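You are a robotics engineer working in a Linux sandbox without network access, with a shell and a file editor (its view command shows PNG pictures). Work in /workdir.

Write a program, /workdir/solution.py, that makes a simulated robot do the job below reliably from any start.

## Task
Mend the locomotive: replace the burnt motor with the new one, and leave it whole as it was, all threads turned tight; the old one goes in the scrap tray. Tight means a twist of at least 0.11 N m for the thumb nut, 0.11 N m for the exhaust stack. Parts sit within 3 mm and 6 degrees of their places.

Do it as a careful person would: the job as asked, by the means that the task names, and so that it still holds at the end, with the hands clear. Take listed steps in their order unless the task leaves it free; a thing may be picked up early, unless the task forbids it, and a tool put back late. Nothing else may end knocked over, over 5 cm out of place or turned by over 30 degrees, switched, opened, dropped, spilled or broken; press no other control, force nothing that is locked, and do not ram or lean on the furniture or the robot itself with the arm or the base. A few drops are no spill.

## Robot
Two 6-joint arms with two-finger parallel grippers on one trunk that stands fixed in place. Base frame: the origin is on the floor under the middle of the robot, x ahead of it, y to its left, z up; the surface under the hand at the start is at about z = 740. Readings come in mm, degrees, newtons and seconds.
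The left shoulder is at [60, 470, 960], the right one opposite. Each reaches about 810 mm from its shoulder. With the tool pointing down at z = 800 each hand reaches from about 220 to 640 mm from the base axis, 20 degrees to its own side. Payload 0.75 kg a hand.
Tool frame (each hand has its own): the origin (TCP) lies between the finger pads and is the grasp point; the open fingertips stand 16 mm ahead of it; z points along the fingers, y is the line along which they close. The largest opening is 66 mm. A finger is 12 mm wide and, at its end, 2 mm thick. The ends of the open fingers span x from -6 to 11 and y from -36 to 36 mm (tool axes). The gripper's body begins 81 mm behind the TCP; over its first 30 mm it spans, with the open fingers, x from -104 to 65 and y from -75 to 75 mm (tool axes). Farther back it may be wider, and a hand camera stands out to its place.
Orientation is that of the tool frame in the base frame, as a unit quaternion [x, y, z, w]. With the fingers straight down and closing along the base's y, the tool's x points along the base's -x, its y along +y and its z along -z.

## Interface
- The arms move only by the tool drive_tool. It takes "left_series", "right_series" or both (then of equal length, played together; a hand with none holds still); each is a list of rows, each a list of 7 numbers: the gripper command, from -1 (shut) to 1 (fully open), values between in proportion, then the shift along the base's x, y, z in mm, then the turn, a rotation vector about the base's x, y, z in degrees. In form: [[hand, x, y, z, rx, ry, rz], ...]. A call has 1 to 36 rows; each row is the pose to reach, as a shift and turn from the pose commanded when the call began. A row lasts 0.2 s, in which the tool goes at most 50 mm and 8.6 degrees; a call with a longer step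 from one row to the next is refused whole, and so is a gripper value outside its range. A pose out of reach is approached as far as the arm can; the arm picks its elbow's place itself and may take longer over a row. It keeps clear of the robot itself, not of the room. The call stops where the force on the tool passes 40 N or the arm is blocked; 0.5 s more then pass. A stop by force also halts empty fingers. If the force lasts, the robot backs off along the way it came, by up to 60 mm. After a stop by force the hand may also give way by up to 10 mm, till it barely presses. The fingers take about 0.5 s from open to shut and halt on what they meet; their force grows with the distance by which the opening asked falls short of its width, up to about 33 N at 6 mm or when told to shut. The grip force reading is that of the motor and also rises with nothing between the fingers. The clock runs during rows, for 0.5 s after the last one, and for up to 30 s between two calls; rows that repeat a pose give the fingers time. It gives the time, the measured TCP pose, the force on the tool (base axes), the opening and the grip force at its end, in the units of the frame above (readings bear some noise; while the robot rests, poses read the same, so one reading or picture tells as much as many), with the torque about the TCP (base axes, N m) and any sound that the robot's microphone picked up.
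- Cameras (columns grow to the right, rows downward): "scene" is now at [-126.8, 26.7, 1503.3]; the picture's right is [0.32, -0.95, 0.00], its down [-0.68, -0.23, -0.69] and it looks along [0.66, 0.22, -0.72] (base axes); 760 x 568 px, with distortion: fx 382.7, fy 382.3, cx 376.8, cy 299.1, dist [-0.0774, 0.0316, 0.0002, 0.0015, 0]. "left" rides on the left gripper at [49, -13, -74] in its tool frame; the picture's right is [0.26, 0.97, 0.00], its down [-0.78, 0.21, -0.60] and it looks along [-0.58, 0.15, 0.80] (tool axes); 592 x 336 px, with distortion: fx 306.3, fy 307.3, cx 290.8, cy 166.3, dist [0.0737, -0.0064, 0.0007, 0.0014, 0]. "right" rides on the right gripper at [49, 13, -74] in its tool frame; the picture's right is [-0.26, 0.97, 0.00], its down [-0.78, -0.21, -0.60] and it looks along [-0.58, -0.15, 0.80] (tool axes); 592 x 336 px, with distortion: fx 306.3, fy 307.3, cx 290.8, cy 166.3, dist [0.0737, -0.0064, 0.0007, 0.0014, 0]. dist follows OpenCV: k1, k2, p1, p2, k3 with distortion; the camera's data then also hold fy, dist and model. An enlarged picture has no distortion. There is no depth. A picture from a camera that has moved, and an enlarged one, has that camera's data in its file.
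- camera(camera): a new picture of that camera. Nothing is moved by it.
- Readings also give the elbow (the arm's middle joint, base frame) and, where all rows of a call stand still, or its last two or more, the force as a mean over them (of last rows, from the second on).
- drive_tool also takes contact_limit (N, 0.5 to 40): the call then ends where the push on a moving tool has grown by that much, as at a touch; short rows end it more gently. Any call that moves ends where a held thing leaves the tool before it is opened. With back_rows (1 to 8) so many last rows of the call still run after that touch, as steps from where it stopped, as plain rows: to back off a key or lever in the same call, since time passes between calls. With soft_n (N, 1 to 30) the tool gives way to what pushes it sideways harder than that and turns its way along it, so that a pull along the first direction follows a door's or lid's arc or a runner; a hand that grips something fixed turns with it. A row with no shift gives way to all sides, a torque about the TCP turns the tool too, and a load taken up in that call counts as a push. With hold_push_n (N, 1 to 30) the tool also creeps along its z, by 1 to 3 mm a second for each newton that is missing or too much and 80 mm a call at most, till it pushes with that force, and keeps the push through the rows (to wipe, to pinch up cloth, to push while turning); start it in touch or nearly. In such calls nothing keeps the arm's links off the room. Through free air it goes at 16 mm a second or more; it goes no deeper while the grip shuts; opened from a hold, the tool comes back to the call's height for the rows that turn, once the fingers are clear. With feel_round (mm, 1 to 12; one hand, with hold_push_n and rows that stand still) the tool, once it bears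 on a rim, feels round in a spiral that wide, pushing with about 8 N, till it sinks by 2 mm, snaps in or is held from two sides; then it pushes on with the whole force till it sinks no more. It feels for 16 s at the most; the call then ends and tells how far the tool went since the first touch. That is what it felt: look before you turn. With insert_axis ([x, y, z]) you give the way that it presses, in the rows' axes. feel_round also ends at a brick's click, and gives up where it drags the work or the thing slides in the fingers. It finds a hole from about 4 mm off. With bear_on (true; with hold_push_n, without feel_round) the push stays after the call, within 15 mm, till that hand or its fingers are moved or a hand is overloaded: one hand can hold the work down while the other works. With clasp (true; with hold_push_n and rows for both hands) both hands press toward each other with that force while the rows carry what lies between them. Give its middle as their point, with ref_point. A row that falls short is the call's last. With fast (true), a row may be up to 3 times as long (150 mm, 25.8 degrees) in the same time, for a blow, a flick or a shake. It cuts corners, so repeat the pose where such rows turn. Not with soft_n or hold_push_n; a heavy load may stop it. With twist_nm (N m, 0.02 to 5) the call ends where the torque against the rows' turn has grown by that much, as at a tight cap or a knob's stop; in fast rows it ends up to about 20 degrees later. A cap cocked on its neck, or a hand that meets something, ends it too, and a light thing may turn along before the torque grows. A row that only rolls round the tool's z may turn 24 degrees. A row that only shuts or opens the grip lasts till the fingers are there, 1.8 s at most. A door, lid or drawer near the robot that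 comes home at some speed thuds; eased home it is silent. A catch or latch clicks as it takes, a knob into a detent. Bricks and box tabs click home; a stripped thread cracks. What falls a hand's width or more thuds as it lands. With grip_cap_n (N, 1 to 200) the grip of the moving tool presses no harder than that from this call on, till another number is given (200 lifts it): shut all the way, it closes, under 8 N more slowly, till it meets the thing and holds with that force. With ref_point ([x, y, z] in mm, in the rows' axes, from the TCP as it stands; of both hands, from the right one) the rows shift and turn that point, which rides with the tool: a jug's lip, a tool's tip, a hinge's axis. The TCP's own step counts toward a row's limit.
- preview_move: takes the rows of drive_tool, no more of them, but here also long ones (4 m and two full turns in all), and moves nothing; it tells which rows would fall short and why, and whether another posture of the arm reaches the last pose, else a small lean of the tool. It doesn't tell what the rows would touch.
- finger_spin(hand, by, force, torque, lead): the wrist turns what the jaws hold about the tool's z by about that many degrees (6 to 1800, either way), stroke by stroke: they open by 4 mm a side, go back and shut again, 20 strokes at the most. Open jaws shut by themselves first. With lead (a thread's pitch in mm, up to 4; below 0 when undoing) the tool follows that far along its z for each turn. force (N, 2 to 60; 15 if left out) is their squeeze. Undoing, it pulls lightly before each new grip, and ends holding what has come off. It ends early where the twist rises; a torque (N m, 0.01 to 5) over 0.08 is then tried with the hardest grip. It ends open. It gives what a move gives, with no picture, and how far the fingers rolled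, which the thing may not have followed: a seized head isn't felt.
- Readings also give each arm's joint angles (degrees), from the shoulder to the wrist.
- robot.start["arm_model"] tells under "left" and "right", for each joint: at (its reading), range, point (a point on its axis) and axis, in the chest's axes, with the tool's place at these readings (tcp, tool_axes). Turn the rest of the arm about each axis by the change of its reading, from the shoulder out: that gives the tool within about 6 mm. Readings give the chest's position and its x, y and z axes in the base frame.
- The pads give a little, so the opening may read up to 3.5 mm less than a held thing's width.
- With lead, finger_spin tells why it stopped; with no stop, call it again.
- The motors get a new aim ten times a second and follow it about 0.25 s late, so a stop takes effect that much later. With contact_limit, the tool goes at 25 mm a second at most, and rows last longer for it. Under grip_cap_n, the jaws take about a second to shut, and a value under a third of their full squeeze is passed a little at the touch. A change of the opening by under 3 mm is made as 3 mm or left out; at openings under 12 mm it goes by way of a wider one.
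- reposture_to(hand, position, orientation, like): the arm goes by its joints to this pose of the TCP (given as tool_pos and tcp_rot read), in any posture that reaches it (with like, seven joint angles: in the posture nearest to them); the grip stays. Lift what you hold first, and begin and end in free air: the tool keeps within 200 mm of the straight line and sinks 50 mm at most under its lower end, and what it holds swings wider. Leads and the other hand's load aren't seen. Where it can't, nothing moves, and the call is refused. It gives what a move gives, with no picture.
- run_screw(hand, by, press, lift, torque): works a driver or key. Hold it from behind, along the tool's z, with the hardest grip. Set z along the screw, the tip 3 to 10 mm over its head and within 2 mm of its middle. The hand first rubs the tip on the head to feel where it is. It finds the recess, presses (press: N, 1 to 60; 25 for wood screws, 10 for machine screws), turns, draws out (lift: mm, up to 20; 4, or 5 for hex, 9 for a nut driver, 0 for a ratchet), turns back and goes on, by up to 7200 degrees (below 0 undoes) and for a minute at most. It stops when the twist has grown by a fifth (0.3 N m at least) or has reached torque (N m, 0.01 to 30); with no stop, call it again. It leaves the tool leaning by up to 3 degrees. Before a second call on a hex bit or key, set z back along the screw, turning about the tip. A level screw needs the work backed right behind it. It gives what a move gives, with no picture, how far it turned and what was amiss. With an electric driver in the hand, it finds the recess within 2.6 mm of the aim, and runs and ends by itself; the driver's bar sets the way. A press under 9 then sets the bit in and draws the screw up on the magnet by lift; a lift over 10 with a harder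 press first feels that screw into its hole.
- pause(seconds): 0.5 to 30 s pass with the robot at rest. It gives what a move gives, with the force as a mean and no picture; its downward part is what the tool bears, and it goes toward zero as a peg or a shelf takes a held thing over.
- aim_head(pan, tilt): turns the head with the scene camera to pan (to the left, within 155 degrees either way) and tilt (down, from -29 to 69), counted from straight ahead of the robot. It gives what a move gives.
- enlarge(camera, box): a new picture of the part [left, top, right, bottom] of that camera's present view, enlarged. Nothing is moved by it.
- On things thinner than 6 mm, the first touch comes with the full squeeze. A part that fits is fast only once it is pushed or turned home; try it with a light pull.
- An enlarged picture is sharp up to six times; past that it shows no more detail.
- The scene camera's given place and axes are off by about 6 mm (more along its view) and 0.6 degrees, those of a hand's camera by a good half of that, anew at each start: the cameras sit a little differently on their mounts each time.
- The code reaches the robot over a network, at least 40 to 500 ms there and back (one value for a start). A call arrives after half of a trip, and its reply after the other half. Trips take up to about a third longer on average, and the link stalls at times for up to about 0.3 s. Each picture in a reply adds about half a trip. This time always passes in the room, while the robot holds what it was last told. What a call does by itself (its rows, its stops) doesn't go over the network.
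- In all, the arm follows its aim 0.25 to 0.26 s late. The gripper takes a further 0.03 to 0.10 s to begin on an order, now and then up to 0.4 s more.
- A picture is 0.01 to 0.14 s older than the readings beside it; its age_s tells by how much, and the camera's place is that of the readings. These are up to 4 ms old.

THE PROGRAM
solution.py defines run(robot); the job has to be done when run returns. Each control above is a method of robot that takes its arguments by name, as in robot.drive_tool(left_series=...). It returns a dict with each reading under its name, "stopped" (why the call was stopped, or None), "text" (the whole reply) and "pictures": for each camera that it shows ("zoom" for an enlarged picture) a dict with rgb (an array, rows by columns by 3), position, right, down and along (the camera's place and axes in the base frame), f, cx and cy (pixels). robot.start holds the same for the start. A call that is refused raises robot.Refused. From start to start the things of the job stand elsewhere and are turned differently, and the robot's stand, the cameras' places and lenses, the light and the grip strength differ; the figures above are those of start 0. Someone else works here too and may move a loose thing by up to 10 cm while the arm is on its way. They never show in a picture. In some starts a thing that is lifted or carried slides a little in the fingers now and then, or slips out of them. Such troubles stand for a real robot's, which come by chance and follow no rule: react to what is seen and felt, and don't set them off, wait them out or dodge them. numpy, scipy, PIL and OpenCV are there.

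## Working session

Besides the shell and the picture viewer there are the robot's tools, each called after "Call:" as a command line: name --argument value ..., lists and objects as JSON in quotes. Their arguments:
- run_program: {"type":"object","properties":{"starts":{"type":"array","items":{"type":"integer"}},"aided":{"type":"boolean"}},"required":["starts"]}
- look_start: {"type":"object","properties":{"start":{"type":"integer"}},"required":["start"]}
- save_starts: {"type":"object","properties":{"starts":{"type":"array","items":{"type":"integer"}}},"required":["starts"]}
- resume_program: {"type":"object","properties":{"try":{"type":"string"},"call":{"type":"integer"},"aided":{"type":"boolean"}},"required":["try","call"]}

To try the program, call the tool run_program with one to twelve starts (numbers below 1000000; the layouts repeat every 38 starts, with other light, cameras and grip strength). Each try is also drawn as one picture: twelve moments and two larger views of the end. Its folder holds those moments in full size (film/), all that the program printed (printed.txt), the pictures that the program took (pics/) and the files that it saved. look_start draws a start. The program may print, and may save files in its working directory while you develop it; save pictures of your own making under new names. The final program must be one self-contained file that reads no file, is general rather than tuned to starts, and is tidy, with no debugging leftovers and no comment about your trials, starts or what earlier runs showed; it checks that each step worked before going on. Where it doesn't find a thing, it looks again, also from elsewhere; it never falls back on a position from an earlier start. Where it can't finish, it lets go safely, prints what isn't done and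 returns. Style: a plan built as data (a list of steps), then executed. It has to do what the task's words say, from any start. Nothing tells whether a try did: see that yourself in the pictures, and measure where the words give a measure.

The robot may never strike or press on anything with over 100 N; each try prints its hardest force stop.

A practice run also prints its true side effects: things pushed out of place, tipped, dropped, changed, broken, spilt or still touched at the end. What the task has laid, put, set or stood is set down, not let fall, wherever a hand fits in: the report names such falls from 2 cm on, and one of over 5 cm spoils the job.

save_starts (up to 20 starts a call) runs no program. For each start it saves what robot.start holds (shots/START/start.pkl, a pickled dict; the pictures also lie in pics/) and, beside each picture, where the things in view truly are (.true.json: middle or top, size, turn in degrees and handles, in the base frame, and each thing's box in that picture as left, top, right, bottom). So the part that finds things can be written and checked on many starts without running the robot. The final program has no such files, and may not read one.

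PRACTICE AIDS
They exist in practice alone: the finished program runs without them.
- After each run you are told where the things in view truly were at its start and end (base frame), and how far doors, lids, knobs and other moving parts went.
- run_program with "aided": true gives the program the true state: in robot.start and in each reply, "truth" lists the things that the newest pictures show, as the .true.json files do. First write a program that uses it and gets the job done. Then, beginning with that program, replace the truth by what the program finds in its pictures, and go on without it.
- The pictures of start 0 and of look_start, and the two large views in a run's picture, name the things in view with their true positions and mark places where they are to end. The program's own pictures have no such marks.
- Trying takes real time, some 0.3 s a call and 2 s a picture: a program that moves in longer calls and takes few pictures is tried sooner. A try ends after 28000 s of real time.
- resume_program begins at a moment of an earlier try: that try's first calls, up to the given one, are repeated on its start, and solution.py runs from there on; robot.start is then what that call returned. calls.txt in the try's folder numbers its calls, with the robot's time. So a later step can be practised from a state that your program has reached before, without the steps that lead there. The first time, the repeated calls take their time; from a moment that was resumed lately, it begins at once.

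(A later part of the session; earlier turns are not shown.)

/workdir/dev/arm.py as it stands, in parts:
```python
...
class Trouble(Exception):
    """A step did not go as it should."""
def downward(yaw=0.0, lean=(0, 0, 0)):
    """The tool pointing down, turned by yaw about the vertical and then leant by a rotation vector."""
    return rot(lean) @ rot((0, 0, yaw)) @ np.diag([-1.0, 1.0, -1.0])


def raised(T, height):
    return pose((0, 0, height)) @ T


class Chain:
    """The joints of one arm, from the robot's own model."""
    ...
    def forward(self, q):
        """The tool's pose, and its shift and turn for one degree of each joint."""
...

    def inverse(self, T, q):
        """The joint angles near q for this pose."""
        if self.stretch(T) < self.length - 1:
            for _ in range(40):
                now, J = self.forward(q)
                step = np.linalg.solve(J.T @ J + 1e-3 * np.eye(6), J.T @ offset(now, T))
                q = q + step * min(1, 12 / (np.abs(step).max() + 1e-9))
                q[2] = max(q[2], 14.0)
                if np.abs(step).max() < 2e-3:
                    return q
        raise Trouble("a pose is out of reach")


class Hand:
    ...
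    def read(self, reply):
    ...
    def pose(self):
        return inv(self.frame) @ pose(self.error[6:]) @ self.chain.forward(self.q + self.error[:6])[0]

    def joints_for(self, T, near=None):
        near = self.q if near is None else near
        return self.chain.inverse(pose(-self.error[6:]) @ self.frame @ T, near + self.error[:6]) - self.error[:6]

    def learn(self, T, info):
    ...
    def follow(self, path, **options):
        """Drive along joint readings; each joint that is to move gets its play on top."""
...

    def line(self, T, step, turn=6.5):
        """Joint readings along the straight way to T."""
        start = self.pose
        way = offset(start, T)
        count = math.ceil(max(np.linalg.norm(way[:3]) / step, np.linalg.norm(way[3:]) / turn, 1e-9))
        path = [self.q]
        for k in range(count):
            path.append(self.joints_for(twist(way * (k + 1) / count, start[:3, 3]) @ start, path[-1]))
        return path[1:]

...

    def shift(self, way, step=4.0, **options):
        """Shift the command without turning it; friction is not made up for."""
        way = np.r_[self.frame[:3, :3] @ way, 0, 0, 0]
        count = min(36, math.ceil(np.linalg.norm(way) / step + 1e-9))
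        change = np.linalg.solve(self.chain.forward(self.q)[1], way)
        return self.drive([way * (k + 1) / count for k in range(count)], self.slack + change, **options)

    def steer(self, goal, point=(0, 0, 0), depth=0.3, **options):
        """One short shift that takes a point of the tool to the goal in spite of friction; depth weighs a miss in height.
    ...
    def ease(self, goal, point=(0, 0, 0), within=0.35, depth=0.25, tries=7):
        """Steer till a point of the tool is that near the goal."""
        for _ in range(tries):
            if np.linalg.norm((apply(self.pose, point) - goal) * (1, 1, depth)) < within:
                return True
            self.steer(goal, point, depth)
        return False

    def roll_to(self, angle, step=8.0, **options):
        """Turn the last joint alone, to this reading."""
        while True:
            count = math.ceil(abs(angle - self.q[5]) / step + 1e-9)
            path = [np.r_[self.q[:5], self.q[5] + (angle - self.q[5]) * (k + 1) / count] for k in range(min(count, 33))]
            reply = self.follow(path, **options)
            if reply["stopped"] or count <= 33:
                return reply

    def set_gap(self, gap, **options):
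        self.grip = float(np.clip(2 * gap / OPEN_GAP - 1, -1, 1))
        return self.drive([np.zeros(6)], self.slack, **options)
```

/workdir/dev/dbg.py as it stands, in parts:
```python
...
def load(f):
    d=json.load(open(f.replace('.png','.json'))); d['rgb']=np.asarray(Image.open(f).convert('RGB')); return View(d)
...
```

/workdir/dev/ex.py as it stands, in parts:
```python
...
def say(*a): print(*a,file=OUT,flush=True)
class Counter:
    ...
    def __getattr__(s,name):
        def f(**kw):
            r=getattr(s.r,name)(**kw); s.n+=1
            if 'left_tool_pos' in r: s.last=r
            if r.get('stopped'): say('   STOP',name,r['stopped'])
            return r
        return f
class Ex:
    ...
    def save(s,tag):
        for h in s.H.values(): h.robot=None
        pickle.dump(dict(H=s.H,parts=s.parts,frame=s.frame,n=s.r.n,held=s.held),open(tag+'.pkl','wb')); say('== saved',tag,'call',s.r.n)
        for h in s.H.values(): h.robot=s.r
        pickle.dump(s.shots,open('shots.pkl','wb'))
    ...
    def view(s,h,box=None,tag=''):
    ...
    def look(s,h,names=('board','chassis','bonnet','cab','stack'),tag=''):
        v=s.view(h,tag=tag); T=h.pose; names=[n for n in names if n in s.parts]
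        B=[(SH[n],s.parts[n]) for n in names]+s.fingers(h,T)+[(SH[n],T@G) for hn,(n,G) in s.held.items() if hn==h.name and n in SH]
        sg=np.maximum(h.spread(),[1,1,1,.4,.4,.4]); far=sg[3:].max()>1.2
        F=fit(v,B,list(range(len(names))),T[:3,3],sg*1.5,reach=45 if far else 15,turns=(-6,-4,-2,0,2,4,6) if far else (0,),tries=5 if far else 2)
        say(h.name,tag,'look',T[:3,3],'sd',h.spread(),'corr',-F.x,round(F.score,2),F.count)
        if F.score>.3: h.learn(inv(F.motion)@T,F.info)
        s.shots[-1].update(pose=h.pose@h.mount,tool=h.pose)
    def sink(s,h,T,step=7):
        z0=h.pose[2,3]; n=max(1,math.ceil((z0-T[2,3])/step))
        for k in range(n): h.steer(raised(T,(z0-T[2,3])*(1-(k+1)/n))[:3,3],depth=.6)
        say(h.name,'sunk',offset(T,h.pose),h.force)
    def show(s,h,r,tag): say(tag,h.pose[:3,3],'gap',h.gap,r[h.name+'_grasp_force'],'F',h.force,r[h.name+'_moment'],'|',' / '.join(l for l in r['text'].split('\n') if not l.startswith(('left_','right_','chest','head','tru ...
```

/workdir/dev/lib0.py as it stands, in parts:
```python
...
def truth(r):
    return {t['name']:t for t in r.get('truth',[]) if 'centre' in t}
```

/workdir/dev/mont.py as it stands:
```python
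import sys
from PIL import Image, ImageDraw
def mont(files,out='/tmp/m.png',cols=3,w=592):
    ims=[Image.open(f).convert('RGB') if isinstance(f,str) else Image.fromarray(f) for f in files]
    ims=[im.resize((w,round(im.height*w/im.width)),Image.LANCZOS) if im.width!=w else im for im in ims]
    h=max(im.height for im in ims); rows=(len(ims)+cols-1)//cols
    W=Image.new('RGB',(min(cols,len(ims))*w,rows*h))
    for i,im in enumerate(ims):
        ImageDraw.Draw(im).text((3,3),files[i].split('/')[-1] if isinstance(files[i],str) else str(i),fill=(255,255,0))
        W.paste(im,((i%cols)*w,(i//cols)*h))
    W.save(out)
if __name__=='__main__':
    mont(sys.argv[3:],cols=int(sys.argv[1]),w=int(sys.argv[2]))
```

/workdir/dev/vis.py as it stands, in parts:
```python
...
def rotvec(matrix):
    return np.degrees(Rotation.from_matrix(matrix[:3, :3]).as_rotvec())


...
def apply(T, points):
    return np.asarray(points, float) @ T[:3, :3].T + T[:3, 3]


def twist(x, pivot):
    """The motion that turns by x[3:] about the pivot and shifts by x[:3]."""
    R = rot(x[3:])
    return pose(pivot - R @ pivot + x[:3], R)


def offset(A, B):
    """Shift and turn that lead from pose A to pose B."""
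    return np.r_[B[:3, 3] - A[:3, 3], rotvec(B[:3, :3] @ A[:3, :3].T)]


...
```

View /tmp/m.png

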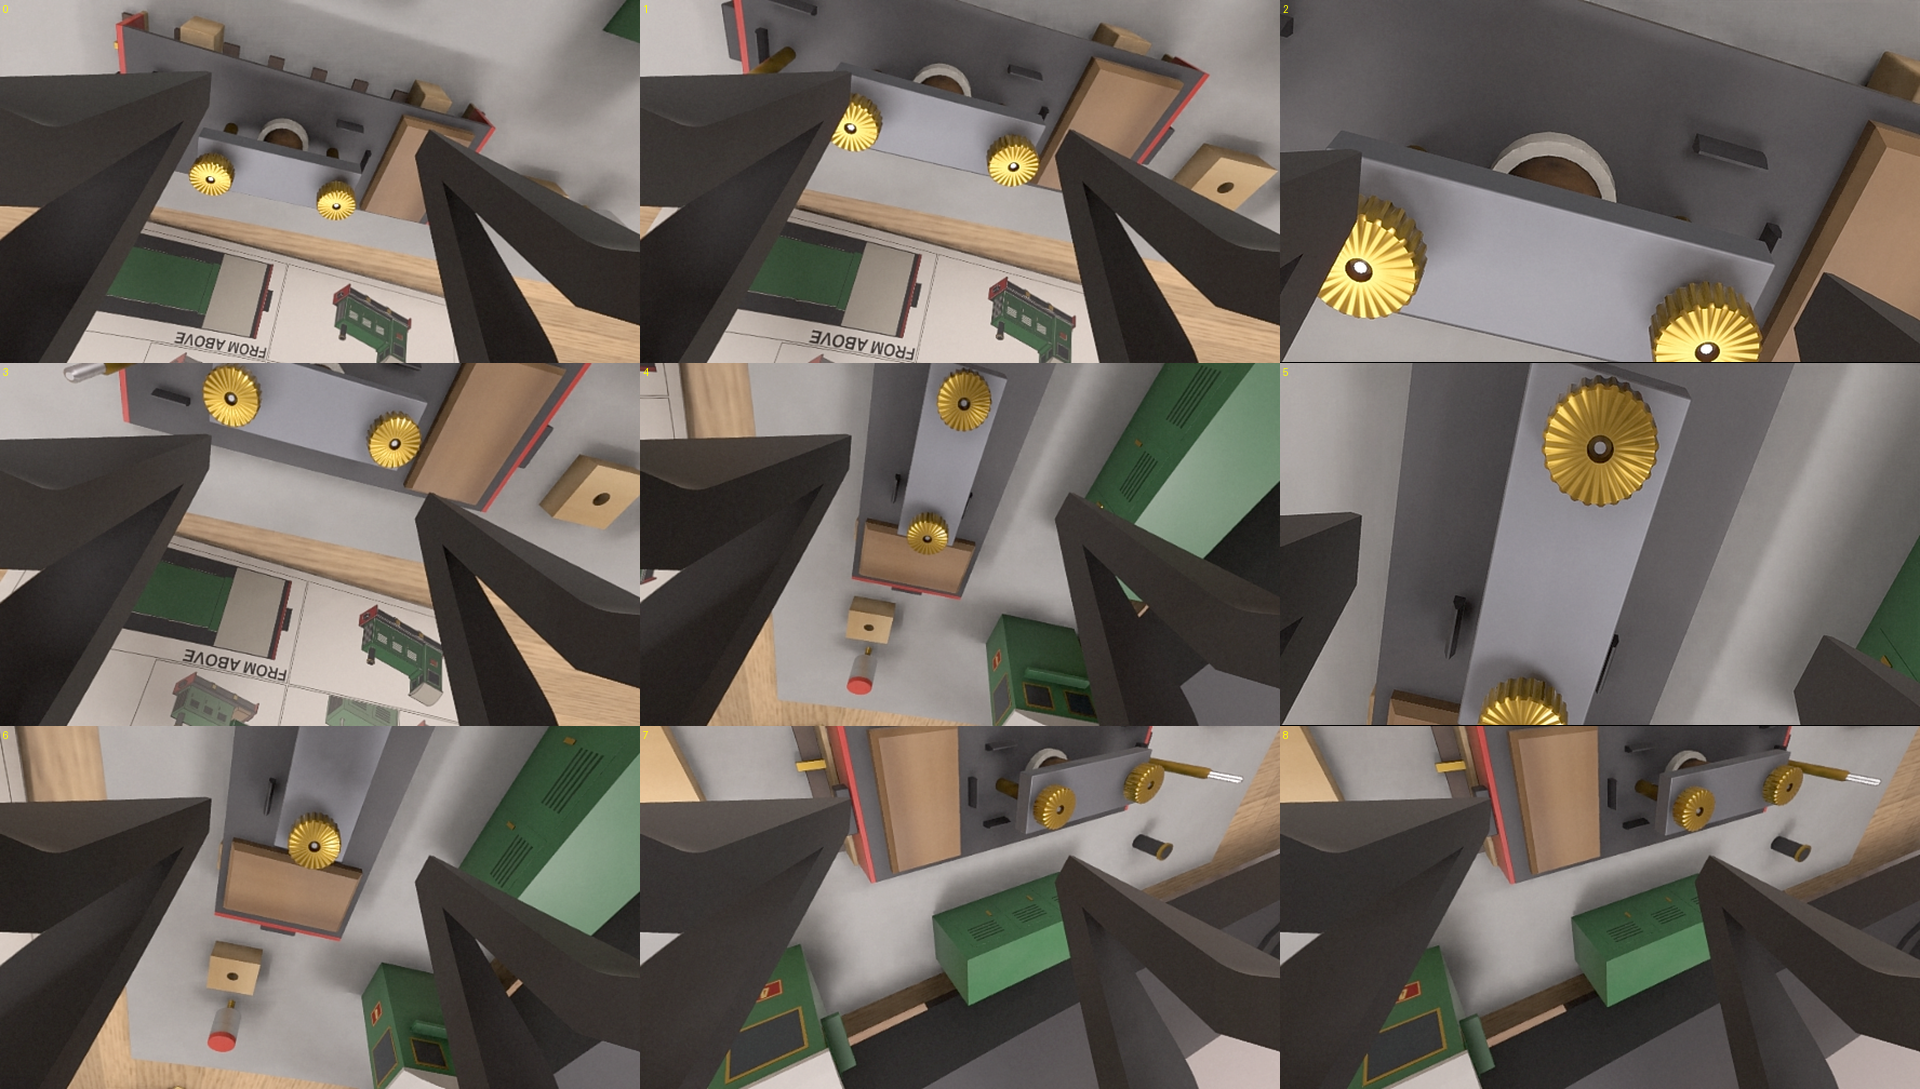

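View /workdir/start0/pics/000_scene.png

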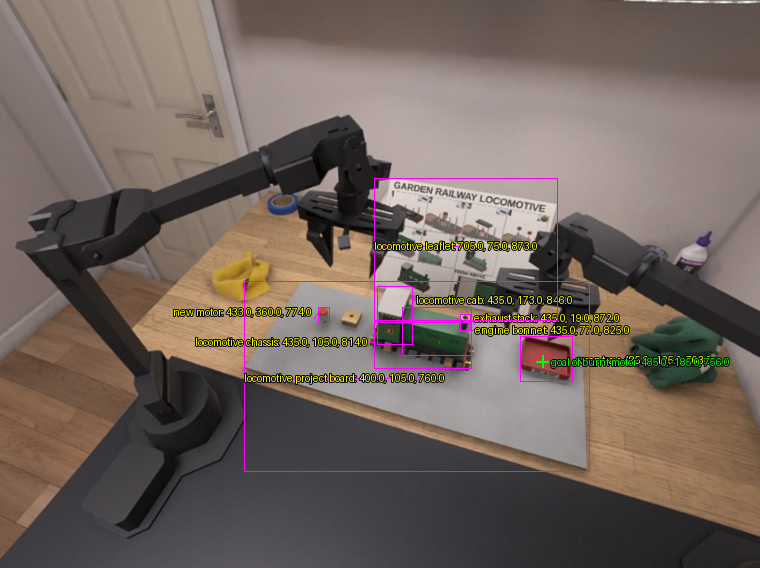

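```bash
cd /workdir; python3 - <<'E'
s=open('dev/arm.py').read()
old=s[s.index("    def line(self, T"):s.index("    def shift(self")]
new='''    def line(self, T, step, turn=7.5):
        """Joint readings along the straight way to T; the last joint turns the way round that its range allows."""
        goal = self.joints_for(T)
        start, end = (self.chain.forward(np.r_[q[:5], 0])[0] for q in (self.q, goal))
        way = offset(start, end)
        count = math.ceil(max(np.linalg.norm(way[:3]) / step, np.linalg.norm(way[3:]) / turn,
                              (np.linalg.norm(rotvec(T[:3, :3] @ self.pose[:3, :3].T)) if abs(goal[5] - self.q[5]) < 150
                               else abs(goal[5] - self.q[5])) / turn, 1e-9))
        q, path = np.r_[self.q[:5], 0], []
        for share in np.arange(1, count + 1) / count:
            q = self.chain.inverse(self.chain.within_reach(twist(way * share, start[:3, 3]) @ start), q)
            path.append(np.r_[q[:5], q[5] + self.q[5] + share * (goal[5] - self.q[5])])
        return path

    def move(self, T, step=35.0, **options):
        """Go straight to T."""
        for _ in range(12):
            path = self.line(T, step)
            reply = self.follow(path[:17], **options)
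            if reply["stopped"] or len(path) <= 17:
                return reply
        raise Trouble("the arm does not get where it should")

'''
s=s.replace(old,new)
s=s.replace('''    def inverse(self, T, q):''','''    def within_reach(self, T):
        """T, drawn toward the shoulder as far as the arm's length asks."""
        arm = apply(T, self.wrist) - self.points[1]
        return pose(arm * min(0, (self.length - 1.5) / np.linalg.norm(arm) - 1)) @ T

    def inverse(self, T, q):''')
s=s.replace('''        return self.chain.inverse(pose(-self.error[6:]) @ self.frame @ T, near + self.error[:6]) - self.error[:6]
''','''        q = self.chain.inverse(pose(-self.error[6:]) @ self.frame @ T, near + self.error[:6]) - self.error[:6]
        q[5] = (q[5] + 180) % 360 - 180
        if (q < self.chain.limits[0] + 2).any() or (q > self.chain.limits[1] - 2).any():
            raise Trouble("a pose is past a joint's limit")
        return q
''')
open('dev/arm.py','w').write(s)
E
python3 - <<'E'
import sys,pickle; sys.path.insert(0,'/workdir/dev')
from arm import *
st=pickle.load(open('/workdir/runs/start11.pkl','rb'))
for n in ('left','right'):
    c=Chain(st,n); print(c.limits,c.length,c.zero); print(c.axes.round(2)); print(c.points.round(1))
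E
cat > solution.py <<'E'
import sys; sys.path.insert(0,'/workdir/dev')
from ex import *
def run(robot):
    e=Ex(robot,'/workdir/runs/020_start11/e.pkl'); L,R=e.H['left'],e.H['right']
    N=pose((0,18,851.8),downward(0))
    L.move(pose((-30,18,900),downward(0))); e.look(L,('board','chassis'),tag='inside')
    L.move(raised(N,25)); e.look(L,('board','chassis'),tag='inside'); say(L.q)
    L.set_gap(32); L.roll_to(-150); e.look(L,('board','chassis'),tag='inside'); say(L.pose); L.roll_to(140); e.look(L,('board','chassis'),tag='inside'); say(L.pose)
    L.ease(raised(N,18)[:3,3],within=.5); e.sink(L,raised(pose(N[:3,3],L.pose[:3,:3]),0),5); e.look(L,('board','chassis'),tag='at nut')
    e.save('f')
    for k in range(3):
        r=L.set_gap(0); e.show(L,r,'grip'); e.view(L,tag='grip nut')
        r=L.roll_to(-140); e.show(L,r,'turned'); v=e.view(L,tag='grip nut')
        say([ (t['centre'],t['yaw']) for t in e.r.camera(camera='scene')['truth'] if t['name'] in('thumb nut','locomotive chassis')])
        L.set_gap(32); L.roll_to(140); L.ease(raised(N,.8*(k+1))[:3,3],within=.5,depth=.5)
    e.save('g')
E
```

```text
[[-175. -104.    2. -175. -105. -175.]
 [ 175.   70.  178.  175.  126.  175.]] 605.8536623365433 [4.9270e+01 1.3600e+00 7.9750e+01 4.0000e-02 1.0013e+02 4.9110e+01]
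[[ 0.    0.   -1.  ]
 [ 0.76  0.65  0.  ]
 [ 0.76  0.65  0.  ]
 [-0.64  0.75 -0.15]
 [ 0.76  0.65 -0.  ]
 [ 0.01 -0.02  1.  ]]
[[  60.2  470.   912.1]
 [  60.2  470.   960.1]
 [ 103.7  419.5 1258.6]
 [ 232.6  269.8 1289.5]
 [ 297.1  194.9 1305. ]
 [ 295.5  196.5 1200.3]]
[[-175. -104.    2. -175. -105. -175.]
 [ 175.   70.  178.  175.  126.  175.]] 605.895822346394 [5.413e+01 2.703e+01 6.200e+01 7.000e-02 9.237e+01 5.375e+01]
[[ 0.    0.    1.  ]
 [-0.81  0.59  0.  ]
 [-0.81  0.59  0.  ]
 [ 0.59  0.81  0.02]
 [-0.81  0.59  0.  ]
 [-0.02 -0.02 -1.  ]]
[[  60.2 -470.   912. ]
 [  60.2 -470.   960.1]
 [ 171.2 -316.5 1200.3]
 [ 288.3 -154.5 1203.6]
 [ 346.9  -73.4 1205.3]
 [ 345.3  -75.4 1100.6]]
```

Call:
resume_program --try "runs/020_start11" --call 294 --aided true

```text
start 11: the program ran to its end; ended at 603 s after 62 calls; force stops 7, the hardest at 40 N; side effects: lo weight is still touched; lo nut0 is still touched; picture: runs/021_start11/film.png
truly, at the start (base frame, mm): new motor middle [407.0, 303.0, 774.0], turned -78.0 degrees; engine bonnet middle [385.0, 27.0, 825.0], turned -90.0 degrees; locomotive cab middle [385.0, 123.0, 846.0], turned -90.0 degrees; exhaust stack middle [385.0, -31.0, 872.0], turned -90.0 degrees; scrap tray top [435.0, -235.0, 756.0], turned 90.0 degrees; locomotive chassis middle [385.0, 55.0, 814.0], turned -90.0 degrees; locomotive project board middle [350.0, 55.0, 760.0], turned -90.0 degrees; scrap tray middle [435.0, -235.0, 763.0], turned -90.0 degrees; locomotive leaflet middle [644.0, 68.0, 873.0], turned -96.0 degrees
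truly, at the end (base frame, mm): new motor middle [409.0, 300.0, 774.0], turned -78.0 degrees; ballast weight middle [388.0, 39.0, 829.0], turned -90.0 degrees; engine bonnet middle [246.0, 35.0, 783.0], turned -90.0 degrees; locomotive cab middle [249.0, 231.0, 804.0], turned -91.0 degrees; thumb nut middle [388.0, 71.0, 840.0], turned 136.0 degrees; thumb nut middle [388.0, 7.0, 840.0], turned -89.0 degrees; exhaust stack middle [276.0, -148.0, 768.0], turned 113.0 degrees; burnt motor middle [388.0, 38.0, 802.0], turned -90.0 degrees; scrap tray top [436.0, -238.0, 756.0], turned 90.0 degrees; locomotive chassis middle [388.0, 53.0, 814.0], turned -90.0 degrees; locomotive project board middle [352.0, 52.0, 760.0], turned -90.0 degrees; locomotive leaflet middle [644.0, 68.0, 873.0], turned -96.0 degrees; scrap tray middle [436.0, -238.0, 763.0], turned -90.0 degrees; green t-shirt middle [551.0, -547.0, 776.0], its own corners (two of the hem, then the upper outer ends) [[631.0, -550.0, 743.0], [556.0, -569.0, 741.0], [533.0, -447.0, 741.0], [611.0, -618.0, 743.0]], the middle of its top edge [458.0, -493.0, 742.0], 17% lying open
```

```bash
cd /workdir; cut -c1-300 runs/021_start11/out.txt; python3 - <<'E'
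import sys; sys.path.insert(0,'dev')
import pickle
from dbg import *
S=pickle.load(open('runs/021_start11/shots.pkl','rb'))
mont([(255*(s['pic']['rgb']/255.)**.75).astype('uint8') for s in S[1:10]],cols=3,w=600)
E
```

```text
left inside look [-31.85  18.77 897.7 ] sd [3.01 2.84 3.45 0.48 0.41 0.46] corr [ 0.35  0.23  0.21  0.05 -0.08  0.05] 0.56 471
left inside look [  3.49  20.17 878.32] sd [0.99 1.14 1.14 0.25 0.19 0.2 ] corr [-0.08 -0.55 -0.53  0.03 -0.1   0.05] 0.65 319
[49.18 36.45 70.59  3.01 73.53 50.34]
left inside look [  5.32  18.13 877.03] sd [2.03 2.   2.36 0.35 0.3  0.32] corr [-0.76  0.76  0.01  0.11  0.19  0.02] 0.64 277
[[  0.94  -0.34   0.     4.48]
 [ -0.34  -0.94   0.01  18.82]
 [ -0.    -0.01  -1.   877.07]
 [  0.     0.     0.     1.  ]]
left inside look [  4.98  18.95 877.19] sd [2.18 2.14 2.52 0.37 0.32 0.34] corr [ 0.76  0.42  0.25 -0.11 -0.01  0.06] 0.6 286
[[ -0.    -1.    -0.     5.7 ]
 [ -1.     0.     0.01  19.35]
 [ -0.01   0.    -1.   877.43]
 [  0.     0.     0.     1.  ]]
left sunk [ 0.09  0.04 -0.26 -0.72 -0.62 -0.22] [ 1.7 -0.8  3.2]
left at nut look [  0.05  19.31 851.17] sd [0.95 0.93 1.09 0.16 0.19 0.22] corr [-0.14 -0.16  0.04 -0.02 -0.02  0.07] 0.6 256
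== saved f call 311
grip [  0.17  18.27 851.08] gap 18.7 32.8 F [ 1.9 -3.2  5.3] [0.09, 0.21, 0.02] | left joints allow a turn about the tool's z of: [310.0, -30.0]
   STOP drive_tool stopped in row 33 (left hand): the held thing left the tool; the commanded pose is now the measured one
turned [ 12.79  27.34 851.46] gap 0.0 25.6 F [ 3.1 -2.3  0.8] [0.05, -0.04, -0.07] | left joints allow a turn about the tool's z of: [60.0, -280.0] / stopped in row 33 (left hand): the held thing left the tool; the commanded pose is now the measured one
[([385.0, 73.0, 840.0], 135.0), ([385.0, 9.0, 840.0], -89.0), ([385.0, 55.0, 814.0], -90.0)]
   STOP drive_tool stopped in row 21 (left hand): the force on the tool passed its limit at 40 N (the readings are from after the stop); the commanded pose is now the measured one
   STOP drive_tool stopped in row 8 (left hand): the force on the tool passed its limit at 40 N (the readings are from after the stop); the commanded pose is now the measured one
   STOP drive_tool stopped in row 3 (left hand): the force on the tool passed its limit at 40 N (the readings are from after the stop); the commanded pose is now the measured one
   STOP drive_tool stopped in row 7 (left hand): the force on the tool passed its limit at 40 N (the readings are from after the stop); the commanded pose is now the measured one
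   STOP drive_tool stopped in row 7 (left hand): the force on the tool passed its limit at 40 N (the readings are from after the stop); the commanded pose is now the measured one
   STOP drive_tool stopped in row 7 (left hand): the force on the tool passed its limit at 40 N (the readings are from after the stop); the commanded pose is now the measured one
   STOP drive_tool stopped in row 7 (left hand): the force on the tool passed its limit at 40 N (the readings are from after the stop); the commanded pose is now the measured one
grip [  4.67  38.93 860.85] gap 0.0 25.4 F [ 5.1 -3.6  0.8] [-0.08, 0.02, 0.0] | left joints allow a turn about the tool's z of: [210.0, -130.0] / stops so far: 7, the hardest at 40 N
turned [  4.75  39.71 862.76] gap 0.0 25.9 F [-6.7  8.6 -0.9] [-0.08, -0.04, 0.09] | left joints allow a turn about the tool's z of: [30.0, -310.0] / stops so far: 7, the hardest at 40 N
[([387.0, 69.0, 840.0], 135.0), ([387.0, 5.0, 840.0], -89.0), ([387.0, 51.0, 814.0], -90.0)]
grip [  1.7   18.75 853.89] gap 27.4 32.6 F [ 9.2 -6.9 -0.6] [0.07, -0.16, -0.01] | left joints allow a turn about the tool's z of: [310.0, -30.0] / stops so far: 7, the hardest at 40 N
turned [  2.8   22.01 859.64] gap 0.0 22.3 F [3.7 1.5 7.6] [0.09, 0.06, 0.12] | left joints allow a turn about the tool's z of: [30.0, -310.0] / stops so far: 7, the hardest at 40 N
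[([379.0, 70.0, 842.0], 135.0), ([379.0, 6.0, 842.0], -89.0), ([382.0, 52.0, 816.0], -90.0)]
   STOP drive_tool stopped in row 4 (left hand): the arm was blocked (hand on something outside); the commanded pose is now the measured one
== saved g call 356
```

View /tmp/m.png

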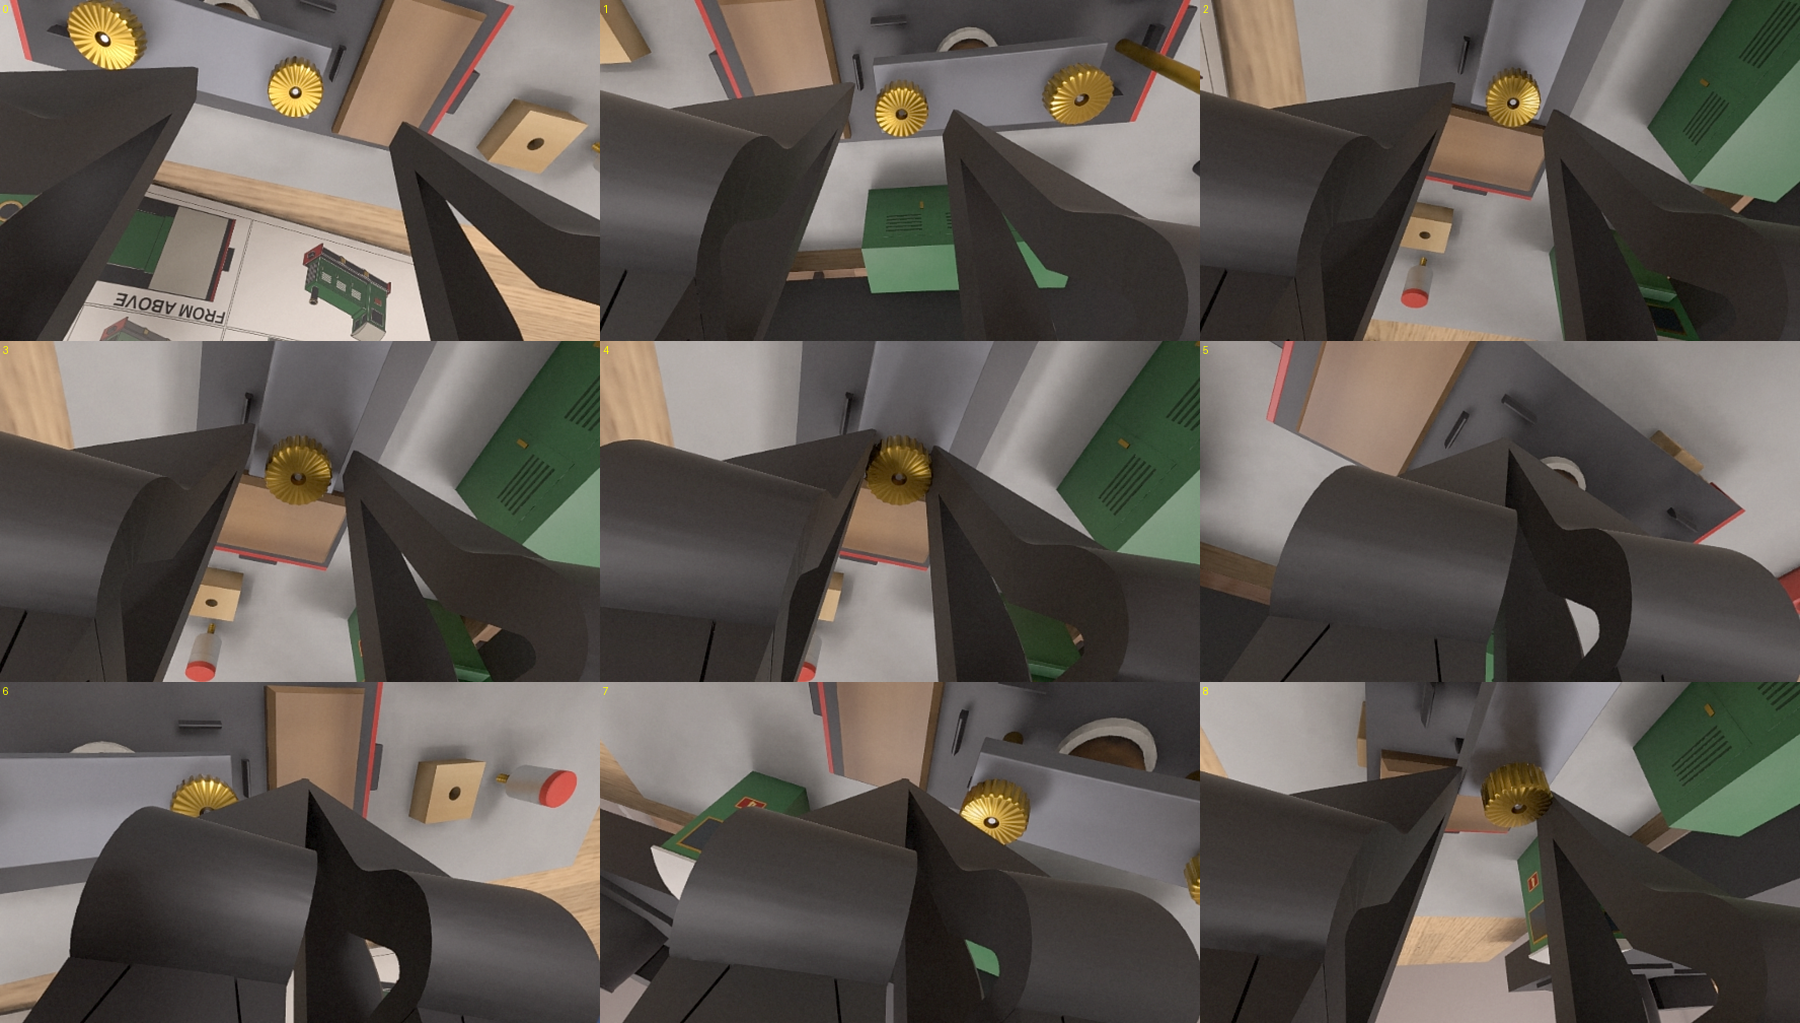

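```bash
cd /workdir; python3 - <<'E'
s=open('dev/arm.py').read()
old=s[s.index("    def roll_to(self"):s.index("    def set_gap")]
new='''    def roll_to(self, angle, point=(0, 0, 0), rise=0.0, step=8.0, **options):
        """Roll round a point of the tool till the last joint reads this angle; the point rises by `rise` for each turn."""
        centre = apply(self.chain.forward(self.q)[0], point)
        first = self.q
        count = math.ceil(abs(angle - first[5]) / step + 1e-9)
        path = [first]
        for turn in np.arange(1, count + 1) / count * (angle - first[5]):
            T = self.chain.forward(np.r_[first[:5], first[5] + turn])[0]
            T = pose(centre + (0, 0, rise * self.side * turn / 360) - apply(T, point)) @ T
            path.append(self.chain.inverse(self.chain.within_reach(T), np.r_[path[-1][:5], first[5] + turn]))
        for k in range(1, len(path), 33):
            reply = self.follow(path[k:k + 33], **options)
            if reply["stopped"]:
                break
        return reply

'''
s=s.replace(old,new)
open('dev/arm.py','w').write(s)
s=open('dev/ex.py').read()
s=s.replace("if r.get('stopped'): say('   STOP',name,r['stopped'])","""if r.get('stopped'):
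                say('   STOP',name,r['stopped'])
                if '40 N' in r['stopped'] or 'left the tool' in r['stopped']: raise SystemError(r['stopped'])""")
s=s.replace("    def show(s","""    def truth(s,*names):
        return [(t['name'],(np.array(t['centre'])-s.frame[:3,3]).tolist(),t['yaw'],t['tilt']) for t in s.r.camera(camera='scene')['truth'] if t['name'] in names and 'centre' in t]
    def show(s""")
open('dev/ex.py','w').write(s)
E
cat > solution.py <<'E'
import sys; sys.path.insert(0,'/workdir/dev')
from ex import *
def run(robot):
    e=Ex(robot,'/workdir/runs/020_start11/e.pkl'); L,R=e.H['left'],e.H['right']
    P=np.array([3.5,0,10.]); N=np.array([0,18,841.8])
    L.move(pose((-30,18,900),downward(0))); e.look(L,('board','chassis'),tag='inside')
    L.move(pose(N+(0,0,35),downward(60))); L.set_gap(32); e.look(L,('board','chassis'),tag='inside'); say(L.q)
    L.ease(N+(0,0,18),P,within=.5)
    for z in (13,8,4,0): L.steer(N+(0,0,z),P,depth=.6)
    e.look(L,('board','chassis'),tag='at nut'); say(apply(L.pose,P))
    e.save('f')
    r=L.set_gap(0); e.show(L,r,'grip'); e.view(L,tag='grip nut')
    for k in range(16):
        r=L.roll_to(L.q[5]-12,P,1,step=4); e.show(L,r,'J6 %.1f'%L.q[5]); say('    ',apply(L.pose,P),e.truth('thumb nut')[:1])
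        if k%4==3: e.view(L,tag='grip nut')
    e.save('g')
E
```

```text
(no output)
```

Call:
resume_program --try "runs/020_start11" --call 294 --aided true

```text
start 11: the program ran to its end; ended at 526 s after 51 calls; force stops 0; side effects: lo weight is still touched; lo nut0 is still touched; picture: runs/022_start11/film.png
truly, at the start (base frame, mm): new motor middle [407.0, 303.0, 774.0], turned -78.0 degrees; engine bonnet middle [385.0, 27.0, 825.0], turned -90.0 degrees; locomotive cab middle [385.0, 123.0, 846.0], turned -90.0 degrees; exhaust stack middle [385.0, -31.0, 872.0], turned -90.0 degrees; scrap tray top [435.0, -235.0, 756.0], turned 90.0 degrees; locomotive chassis middle [385.0, 55.0, 814.0], turned -90.0 degrees; locomotive project board middle [350.0, 55.0, 760.0], turned -90.0 degrees; scrap tray middle [435.0, -235.0, 763.0], turned -90.0 degrees; locomotive leaflet middle [644.0, 68.0, 873.0], turned -96.0 degrees
truly, at the end (base frame, mm): new motor middle [407.0, 303.0, 774.0], turned -78.0 degrees; ballast weight middle [385.0, 41.0, 829.0], turned -92.0 degrees; engine bonnet middle [244.0, 37.0, 783.0], turned -90.0 degrees; locomotive cab middle [247.0, 233.0, 804.0], turned -91.0 degrees; thumb nut middle [385.0, 73.0, 840.0], turned 149.0 degrees; thumb nut middle [385.0, 9.0, 840.0], turned -90.0 degrees; exhaust stack middle [275.0, -145.0, 768.0], turned 113.0 degrees; burnt motor middle [385.0, 41.0, 801.0], turned -91.0 degrees; scrap tray top [435.0, -235.0, 756.0], turned 90.0 degrees; locomotive chassis middle [385.0, 55.0, 814.0], turned -90.0 degrees; locomotive project board middle [350.0, 55.0, 760.0], turned -90.0 degrees; locomotive leaflet middle [644.0, 68.0, 873.0], turned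 -96.0 degrees; scrap tray middle [435.0, -235.0, 763.0], turned -90.0 degrees; green t-shirt middle [551.0, -547.0, 776.0], its own corners (two of the hem, then the upper outer ends) [[631.0, -550.0, 743.0], [556.0, -569.0, 741.0], [533.0, -447.0, 741.0], [611.0, -618.0, 743.0]], the middle of its top edge [458.0, -493.0, 742.0], 17% lying open
```

```bash
cd /workdir; cut -c1-300 runs/022_start11/out.txt | sed 's/left joints allow a turn about the tool.s z of: \[[^]]*\]//'
```

```text
left inside look [-31.85  19.08 897.7 ] sd [3.01 2.84 3.45 0.48 0.41 0.46] corr [ 0.36  0.24  0.22  0.05 -0.06  0.05] 0.56 474
left inside look [  4.5   18.03 877.74] sd [1.46 1.54 1.7  0.29 0.24 0.25] corr [-0.22  0.42 -0.31 -0.   -0.   -0.09] 0.7 303
[ 49.42  36.65  70.36   2.53  73.1  110.71]
left at nut look [  0.5   22.87 850.52] sd [1.04 1.07 1.22 0.18 0.19 0.17] corr [ 0.14 -0.32  0.07  0.18 -0.05  0.16] 0.72 272
[ -1.04  19.95 840.63]
== saved f call 307
grip [  0.92  20.49 851.51] gap 17.6 33.1 F [-6.2  5.2  0.5] [0.12, 0.13, 0.11] | 
J6 99.5 [  2.42  20.39 851.44] gap 17.6 32.7 F [-8.1  8.1  0.2] [-0.21, -0.03, 0.24] | 
     [  0.2   17.71 841.43] [('thumb nut', [0.0, 18.0, 840.0], -108.0, 0)]
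J6 87.4 [  2.73  19.89 851.34] gap 17.6 32.8 F [-8.1  7.5 -0.1] [-0.2, 0.03, 0.21] | 
     [  0.01  17.75 841.32] [('thumb nut', [0.0, 18.0, 840.0], -120.0, 0)]
J6 75.4 [  3.04  19.48 851.35] gap 17.6 32.9 F [-7.4  6.8 -0.2] [-0.23, -0.05, 0.26] | 
     [ -0.06  17.98 841.33] [('thumb nut', [0.0, 18.0, 840.0], -132.0, 0)]
J6 63.6 [  3.25  18.89 851.45] gap 17.6 33.8 F [-8.7  7.4 -0.2] [-0.29, -0.07, 0.23] | 
     [ -0.09  18.09 841.43] [('thumb nut', [0.0, 18.0, 840.0], -144.0, 0)]
J6 51.3 [  3.35  18.49 851.34] gap 17.6 33.0 F [-7.2  8.1 -0.4] [-0.19, -0.16, 0.25] | 
     [ -0.1   18.43 841.32] [('thumb nut', [0.0, 18.0, 840.0], -156.0, 0)]
J6 39.6 [  3.25  18.09 851.23] gap 17.6 32.8 F [-7.9  6.5  0.6] [-0.18, -0.05, 0.34] | 
     [ -0.14  18.73 841.21] [('thumb nut', [0.0, 18.0, 840.0], -168.0, 0)]
J6 27.8 [  3.44  17.38 851.44] gap 17.6 32.5 F [-6.9  6.8  0.5] [-0.21, -0.01, 0.39] | 
     [  0.27  18.7  841.41] [('thumb nut', [0.0, 18.0, 840.0], -179.0, 0)]
J6 15.9 [  3.14  16.88 851.33] gap 17.6 33.3 F [-1.9 -0.5  3.3] [0.09, 0.12, 0.42] | 
     [  0.31  18.84 841.31] [('thumb nut', [0.0, 18.0, 840.0], 171.0, 0)]
J6 4.3 [  2.75  16.29 851.12] gap 18.0 33.4 F [-7.8  7.9  0.8] [-0.21, 0.04, 0.51] | 
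     [  0.36  18.8  841.11] [('thumb nut', [0.0, 18.0, 840.0], 162.0, 0)]
J6 -8.1 [  2.56  15.16 851.24] gap 18.7 33.2 F [-2.6  3.6  1.2] [-0.13, 0.05, 0.36] | 
     [  0.81  18.13 841.23] [('thumb nut', [0.0, 18.0, 840.0], 161.0, 0)]
J6 -20.8 [  1.96  14.46 851.33] gap 18.7 33.3 F [-4.   6.7 -0.5] [-0.09, -0.09, 0.18] | 
     [  0.9   17.75 841.32] [('thumb nut', [0.0, 18.0, 840.0], 161.0, 0)]
J6 -33.0 [  1.06  13.65 851.22] gap 17.6 32.7 F [-4.2  3.9 -0.1] [-0.11, -0.02, 0.11] | 
     [  0.72  17.1  841.21] [('thumb nut', [0.0, 18.0, 840.0], 161.0, 0)]
J6 -44.3 [  0.07  13.44 851.12] gap 18.4 33.2 F [0.2 0.1 0.9] [-0.12, 0.0, 0.5] | 
     [  0.43  16.91 841.12] [('thumb nut', [0.0, 18.0, 840.0], 160.0, 0)]
J6 -56.7 [ -1.04  13.02 851.02] gap 18.7 33.0 F [ 4.1 -4.8  2.5] [-0.1, 0.03, 0.34] | 
     [  0.07  16.32 841.02] [('thumb nut', [0.0, 18.0, 839.0], 154.0, 0)]
J6 -69.0 [ -2.35  13.31 851.12] gap 18.7 32.6 F [-0.2 -1.4  1.9] [0.01, -0.03, 0.33] | 
     [ -0.54  16.28 841.11] [('thumb nut', [0.0, 18.0, 839.0], 149.0, 0)]
J6 -81.8 [ -4.53  12.91 851.11] gap 18.0 33.4 F [ 3.  -4.1  1.9] [-0.07, 0.0, 0.01] | 
     [ -2.12  15.44 841.1 ] [('thumb nut', [0.0, 18.0, 840.0], 149.0, 0)]
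== saved g call 345
```

```bash
cd /workdir; cat > solution.py <<'E'
import sys; sys.path.insert(0,'/workdir/dev')
from ex import *
def run(robot):
    e=Ex(robot,'/workdir/runs/022_start11/f.pkl'); L,R=e.H['left'],e.H['right']
    P=np.array([3.5,0,10.]); N=np.array([0,18,841.8])
    for k in range(7):
        L.set_gap(31); L.roll_to(-150,P); ok=L.ease(N+(0,0,.83*k),P,within=.7,depth=.6,tries=4); say('centred',ok,apply(L.pose,P))
        r=L.set_gap(0); e.show(L,r,'grip')
        r=L.roll_to(150,P,1); e.show(L,r,'J6 %.1f'%L.q[5]); say('    ',apply(L.pose,P),e.truth('thumb nut','locomotive chassis'))
        if k>=2:
            z=L.pose[2,3]; r=L.shift((0,0,9),step=1.5); e.show(L,r,'pull %.1f'%(L.pose[2,3]-z)); say('    ',e.truth('thumb nut','locomotive chassis'))
            if L.pose[2,3]-z>3: break
            L.shift((0,0,-9))
    e.save('g')
    L.move(raised(L.pose,20),step=4); e.view(L,tag='nut up'); say(e.truth('thumb nut'),apply(L.pose,P))
    L.move(pose((-20,18,890),downward(0))); e.look(L,('board','chassis'),tag='stud'); e.view(L,[160,0,440,158],tag='stud')
    e.save('h')
E
```

```text
(no output)
```

Call:
resume_program --try "runs/022_start11" --call 307 --aided true

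```text
start 11: the program ran to its end; ended at 696 s after 90 calls; force stops 0; side effects: lo chassis was pushed out of place; lo nut0 is still touched; picture: runs/023_start11/film.png
truly, at the start (base frame, mm): new motor middle [407.0, 303.0, 774.0], turned -78.0 degrees; engine bonnet middle [385.0, 27.0, 825.0], turned -90.0 degrees; locomotive cab middle [385.0, 123.0, 846.0], turned -90.0 degrees; exhaust stack middle [385.0, -31.0, 872.0], turned -90.0 degrees; scrap tray top [435.0, -235.0, 756.0], turned 90.0 degrees; locomotive chassis middle [385.0, 55.0, 814.0], turned -90.0 degrees; locomotive project board middle [350.0, 55.0, 760.0], turned -90.0 degrees; scrap tray middle [435.0, -235.0, 763.0], turned -90.0 degrees; locomotive leaflet middle [644.0, 68.0, 873.0], turned -96.0 degrees
truly, at the end (base frame, mm): new motor middle [407.0, 303.0, 774.0], turned -78.0 degrees; ballast weight middle [337.0, 53.0, 877.0], turned -150.0 degrees; engine bonnet middle [214.0, 50.0, 783.0], turned -95.0 degrees; locomotive cab middle [247.0, 233.0, 804.0], turned -91.0 degrees; thumb nut middle [364.0, 71.0, 893.0], turned 157.0 degrees; thumb nut middle [309.0, 37.0, 886.0], turned -148.0 degrees; exhaust stack middle [275.0, -145.0, 768.0], turned 113.0 degrees; scrap tray top [435.0, -235.0, 756.0], turned 90.0 degrees; locomotive chassis middle [350.0, 61.0, 863.0], turned -149.0 degrees; locomotive project board middle [350.0, 55.0, 760.0], turned -90.0 degrees; locomotive leaflet middle [644.0, 68.0, 873.0], turned -96.0 degrees; scrap tray middle [435.0, -235.0, 763.0], turned -90.0 degrees; green t-shirt middle [551.0, -547.0, 776.0], its own corners (two of the hem, then the upper outer ends) [[631.0, -550.0, 743.0], [556.0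, -569.0, 741.0], [533.0, -447.0, 741.0], [611.0, -618.0, 743.0]], the middle of its top edge [458.0, -493.0, 742.0], 17% lying open
```

```bash
cd /workdir; sed -i 's/if not l.startswith((/if not l.startswith(("left joints","right joints",/' dev/ex.py; cut -c1-300 runs/023_start11/out.txt | sed 's/left joints allow a turn about the tool.s z of: \[[^]]*\]//'
```

```text
centred False [ -1.47  17.5  841.33]
grip [ -4.75  19.17 851.29] gap 17.6 33.2 F [-0.5  2.1 -0.9] [-0.03, 0.01, -0.08] | 
J6 149.4 [ -0.88  23.13 851.9 ] gap 17.6 32.9 F [  8.5 -10.2   0. ] [0.25, 0.03, -0.12] | 
     [ -0.21  19.65 841.92] [('thumb nut', [-1.0, 18.0, 840.0], -149.0, 0), ('thumb nut', [0.0, -46.0, 840.0], -90.0, 0), ('locomotive chassis', [0.0, 0.0, 814.0], -90.0, 0)]
centred False [  0.55  18.83 842.36]
grip [ -3.81  19.38 852.72] gap 18.7 33.2 F [-6.1  7.2  0.1] [0.04, -0.14, -0.04] | 
J6 149.4 [ -0.72  21.81 853.03] gap 18.4 32.8 F [ 6.2 -7.2 -2.7] [-0.2, 0.14, -0.05] | 
     [ -0.07  18.39 843.03] [('thumb nut', [-1.0, 18.0, 841.0], 153.0, 0), ('thumb nut', [0.0, -46.0, 840.0], -90.0, 0), ('locomotive chassis', [-1.0, 0.0, 814.0], -90.0, 0)]
centred True [ -0.51  17.67 843.  ]
grip [ -3.62  18.98 852.83] gap 18.7 32.8 F [ 4.1 -3.2  2.5] [0.25, 0.06, -0.07] | 
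J6 149.6 [ -0.65  21.53 853.22] gap 18.4 33.0 F [ 7.6 -9.2  0.6] [0.07, 0.09, -0.13] | 
     [  0.12  18.06 843.24] [('thumb nut', [0.0, 18.0, 841.0], 87.0, 0), ('thumb nut', [0.0, -46.0, 840.0], -90.0, 0), ('locomotive chassis', [0.0, 0.0, 814.0], -90.0, 0)]
pull 0.3 [ -1.9   22.22 853.54] gap 18.4 32.4 F [  1.   -1.4 -10.2] [-0.21, -0.23, -0.03] | 
     [('thumb nut', [-2.0, 19.0, 842.0], 87.0, 1), ('thumb nut', [-2.0, -45.0, 840.0], -90.0, 1), ('locomotive chassis', [-1.0, 1.0, 814.0], -90.0, 1)]
centred True [ -0.27  17.81 843.7 ]
grip [ -3.18  19.79 853.59] gap 17.6 32.4 F [ 3.7 -4.6 -0.7] [-0.1, 0.03, 0.0] | 
J6 149.8 [ -0.8   22.01 854.01] gap 17.6 33.8 F [ 7.9 -8.9 -1.8] [0.2, 0.14, -0.14] | 
     [  0.12  18.45 844.08] [('thumb nut', [0.0, 18.0, 842.0], 31.0, 0), ('thumb nut', [0.0, -46.0, 840.0], -90.0, 0), ('locomotive chassis', [0.0, 0.0, 814.0], -90.0, 0)]
pull 0.2 [ -1.78  22.43 854.19] gap 17.6 33.4 F [  2.8  -4.  -10.6] [-0.22, -0.24, -0.07] | 
     [('thumb nut', [-2.0, 19.0, 842.0], 31.0, 1), ('thumb nut', [-2.0, -45.0, 840.0], -90.0, 1), ('locomotive chassis', [-1.0, 1.0, 814.0], -90.0, 1)]
centred True [  0.5   17.84 844.88]
grip [ -3.69  20.25 854.38] gap 18.7 32.8 F [ 0.5  0.1 -0.2] [-0.24, -0.09, -0.08] | 
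J6 149.8 [ -0.69  22.47 855.02] gap 17.6 32.6 F [ 9.2 -9.  -2.3] [0.04, 0.23, -0.05] | 
     [  0.32  18.77 845.15] [('thumb nut', [-1.0, 18.0, 843.0], -16.0, 0), ('thumb nut', [0.0, -46.0, 840.0], -90.0, 0), ('locomotive chassis', [-1.0, 0.0, 814.0], -90.0, 0)]
pull 0.4 [ -2.46  22.77 855.42] gap 17.6 33.1 F [  5.2  -5.  -10.4] [-0.28, -0.14, -0.05] | 
     [('thumb nut', [-2.0, 19.0, 843.0], -15.0, 2), ('thumb nut', [-2.0, -45.0, 840.0], -90.0, 2), ('locomotive chassis', [-2.0, 1.0, 815.0], -90.0, 2)]
centred True [  0.22  17.44 846.42]
grip [ -2.86  19.95 855.51] gap 18.7 33.1 F [ 3.6 -5.5  5.1] [0.37, 0.03, 0.03] | 
J6 149.7 [ -0.36  22.   856.21] gap 17.6 32.3 F [ 8.2 -9.9 -0.8] [0.12, 0.28, -0.1] | 
     [  0.79  18.04 846.45] [('thumb nut', [0.0, 18.0, 843.0], -58.0, 0), ('thumb nut', [0.0, -46.0, 840.0], -90.0, 0), ('locomotive chassis', [0.0, 0.0, 814.0], -90.0, 0)]
pull 0.6 [ -2.13  22.32 856.78] gap 17.6 33.4 F [  3.6  -4.4 -10.9] [-0.18, -0.14, -0.07] | 
     [('thumb nut', [-2.0, 19.0, 844.0], -58.0, 1), ('thumb nut', [-2.0, -45.0, 840.0], -90.0, 1), ('locomotive chassis', [-1.0, 1.0, 814.0], -90.0, 1)]
centred True [  0.16  17.86 846.28]
grip [ -3.87  20.02 855.78] gap 18.7 32.3 F [ 3.4 -5.1  0.9] [0.36, -0.03, 0.01] | 
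J6 149.9 [ -1.2   21.63 856.69] gap 18.0 32.5 F [ 7.9 -9.1 -4.9] [-0.05, 0.16, -0.09] | 
     [  0.13  17.48 847.03] [('thumb nut', [-1.0, 18.0, 844.0], -102.0, 0), ('thumb nut', [0.0, -46.0, 840.0], -90.0, 0), ('locomotive chassis', [0.0, 0.0, 814.0], -90.0, 0)]
pull 0.6 [ -3.24  22.57 857.27] gap 17.6 33.1 F [  3.5  -6.2 -10.7] [-0.24, -0.11, -0.02] | 
     [('thumb nut', [-3.0, 19.0, 845.0], -103.0, 2), ('thumb nut', [-3.0, -45.0, 841.0], -90.0, 2), ('locomotive chassis', [-2.0, 1.0, 815.0], -90.0, 2)]
== saved g call 391
[('thumb nut', [-5.0, 21.0, 852.0], -104.0, 4), ('thumb nut', [-5.0, -43.0, 849.0], -90.0, 4)] [ -4.56  21.56 854.8 ]
left stud look [-16.9   17.23 906.56] sd [8.62 8.04 9.99 1.28 1.16 1.25] corr [ -3.93   9.08 -14.27  -0.81   1.41   1.62] 0.1 381
== saved h call 397
```

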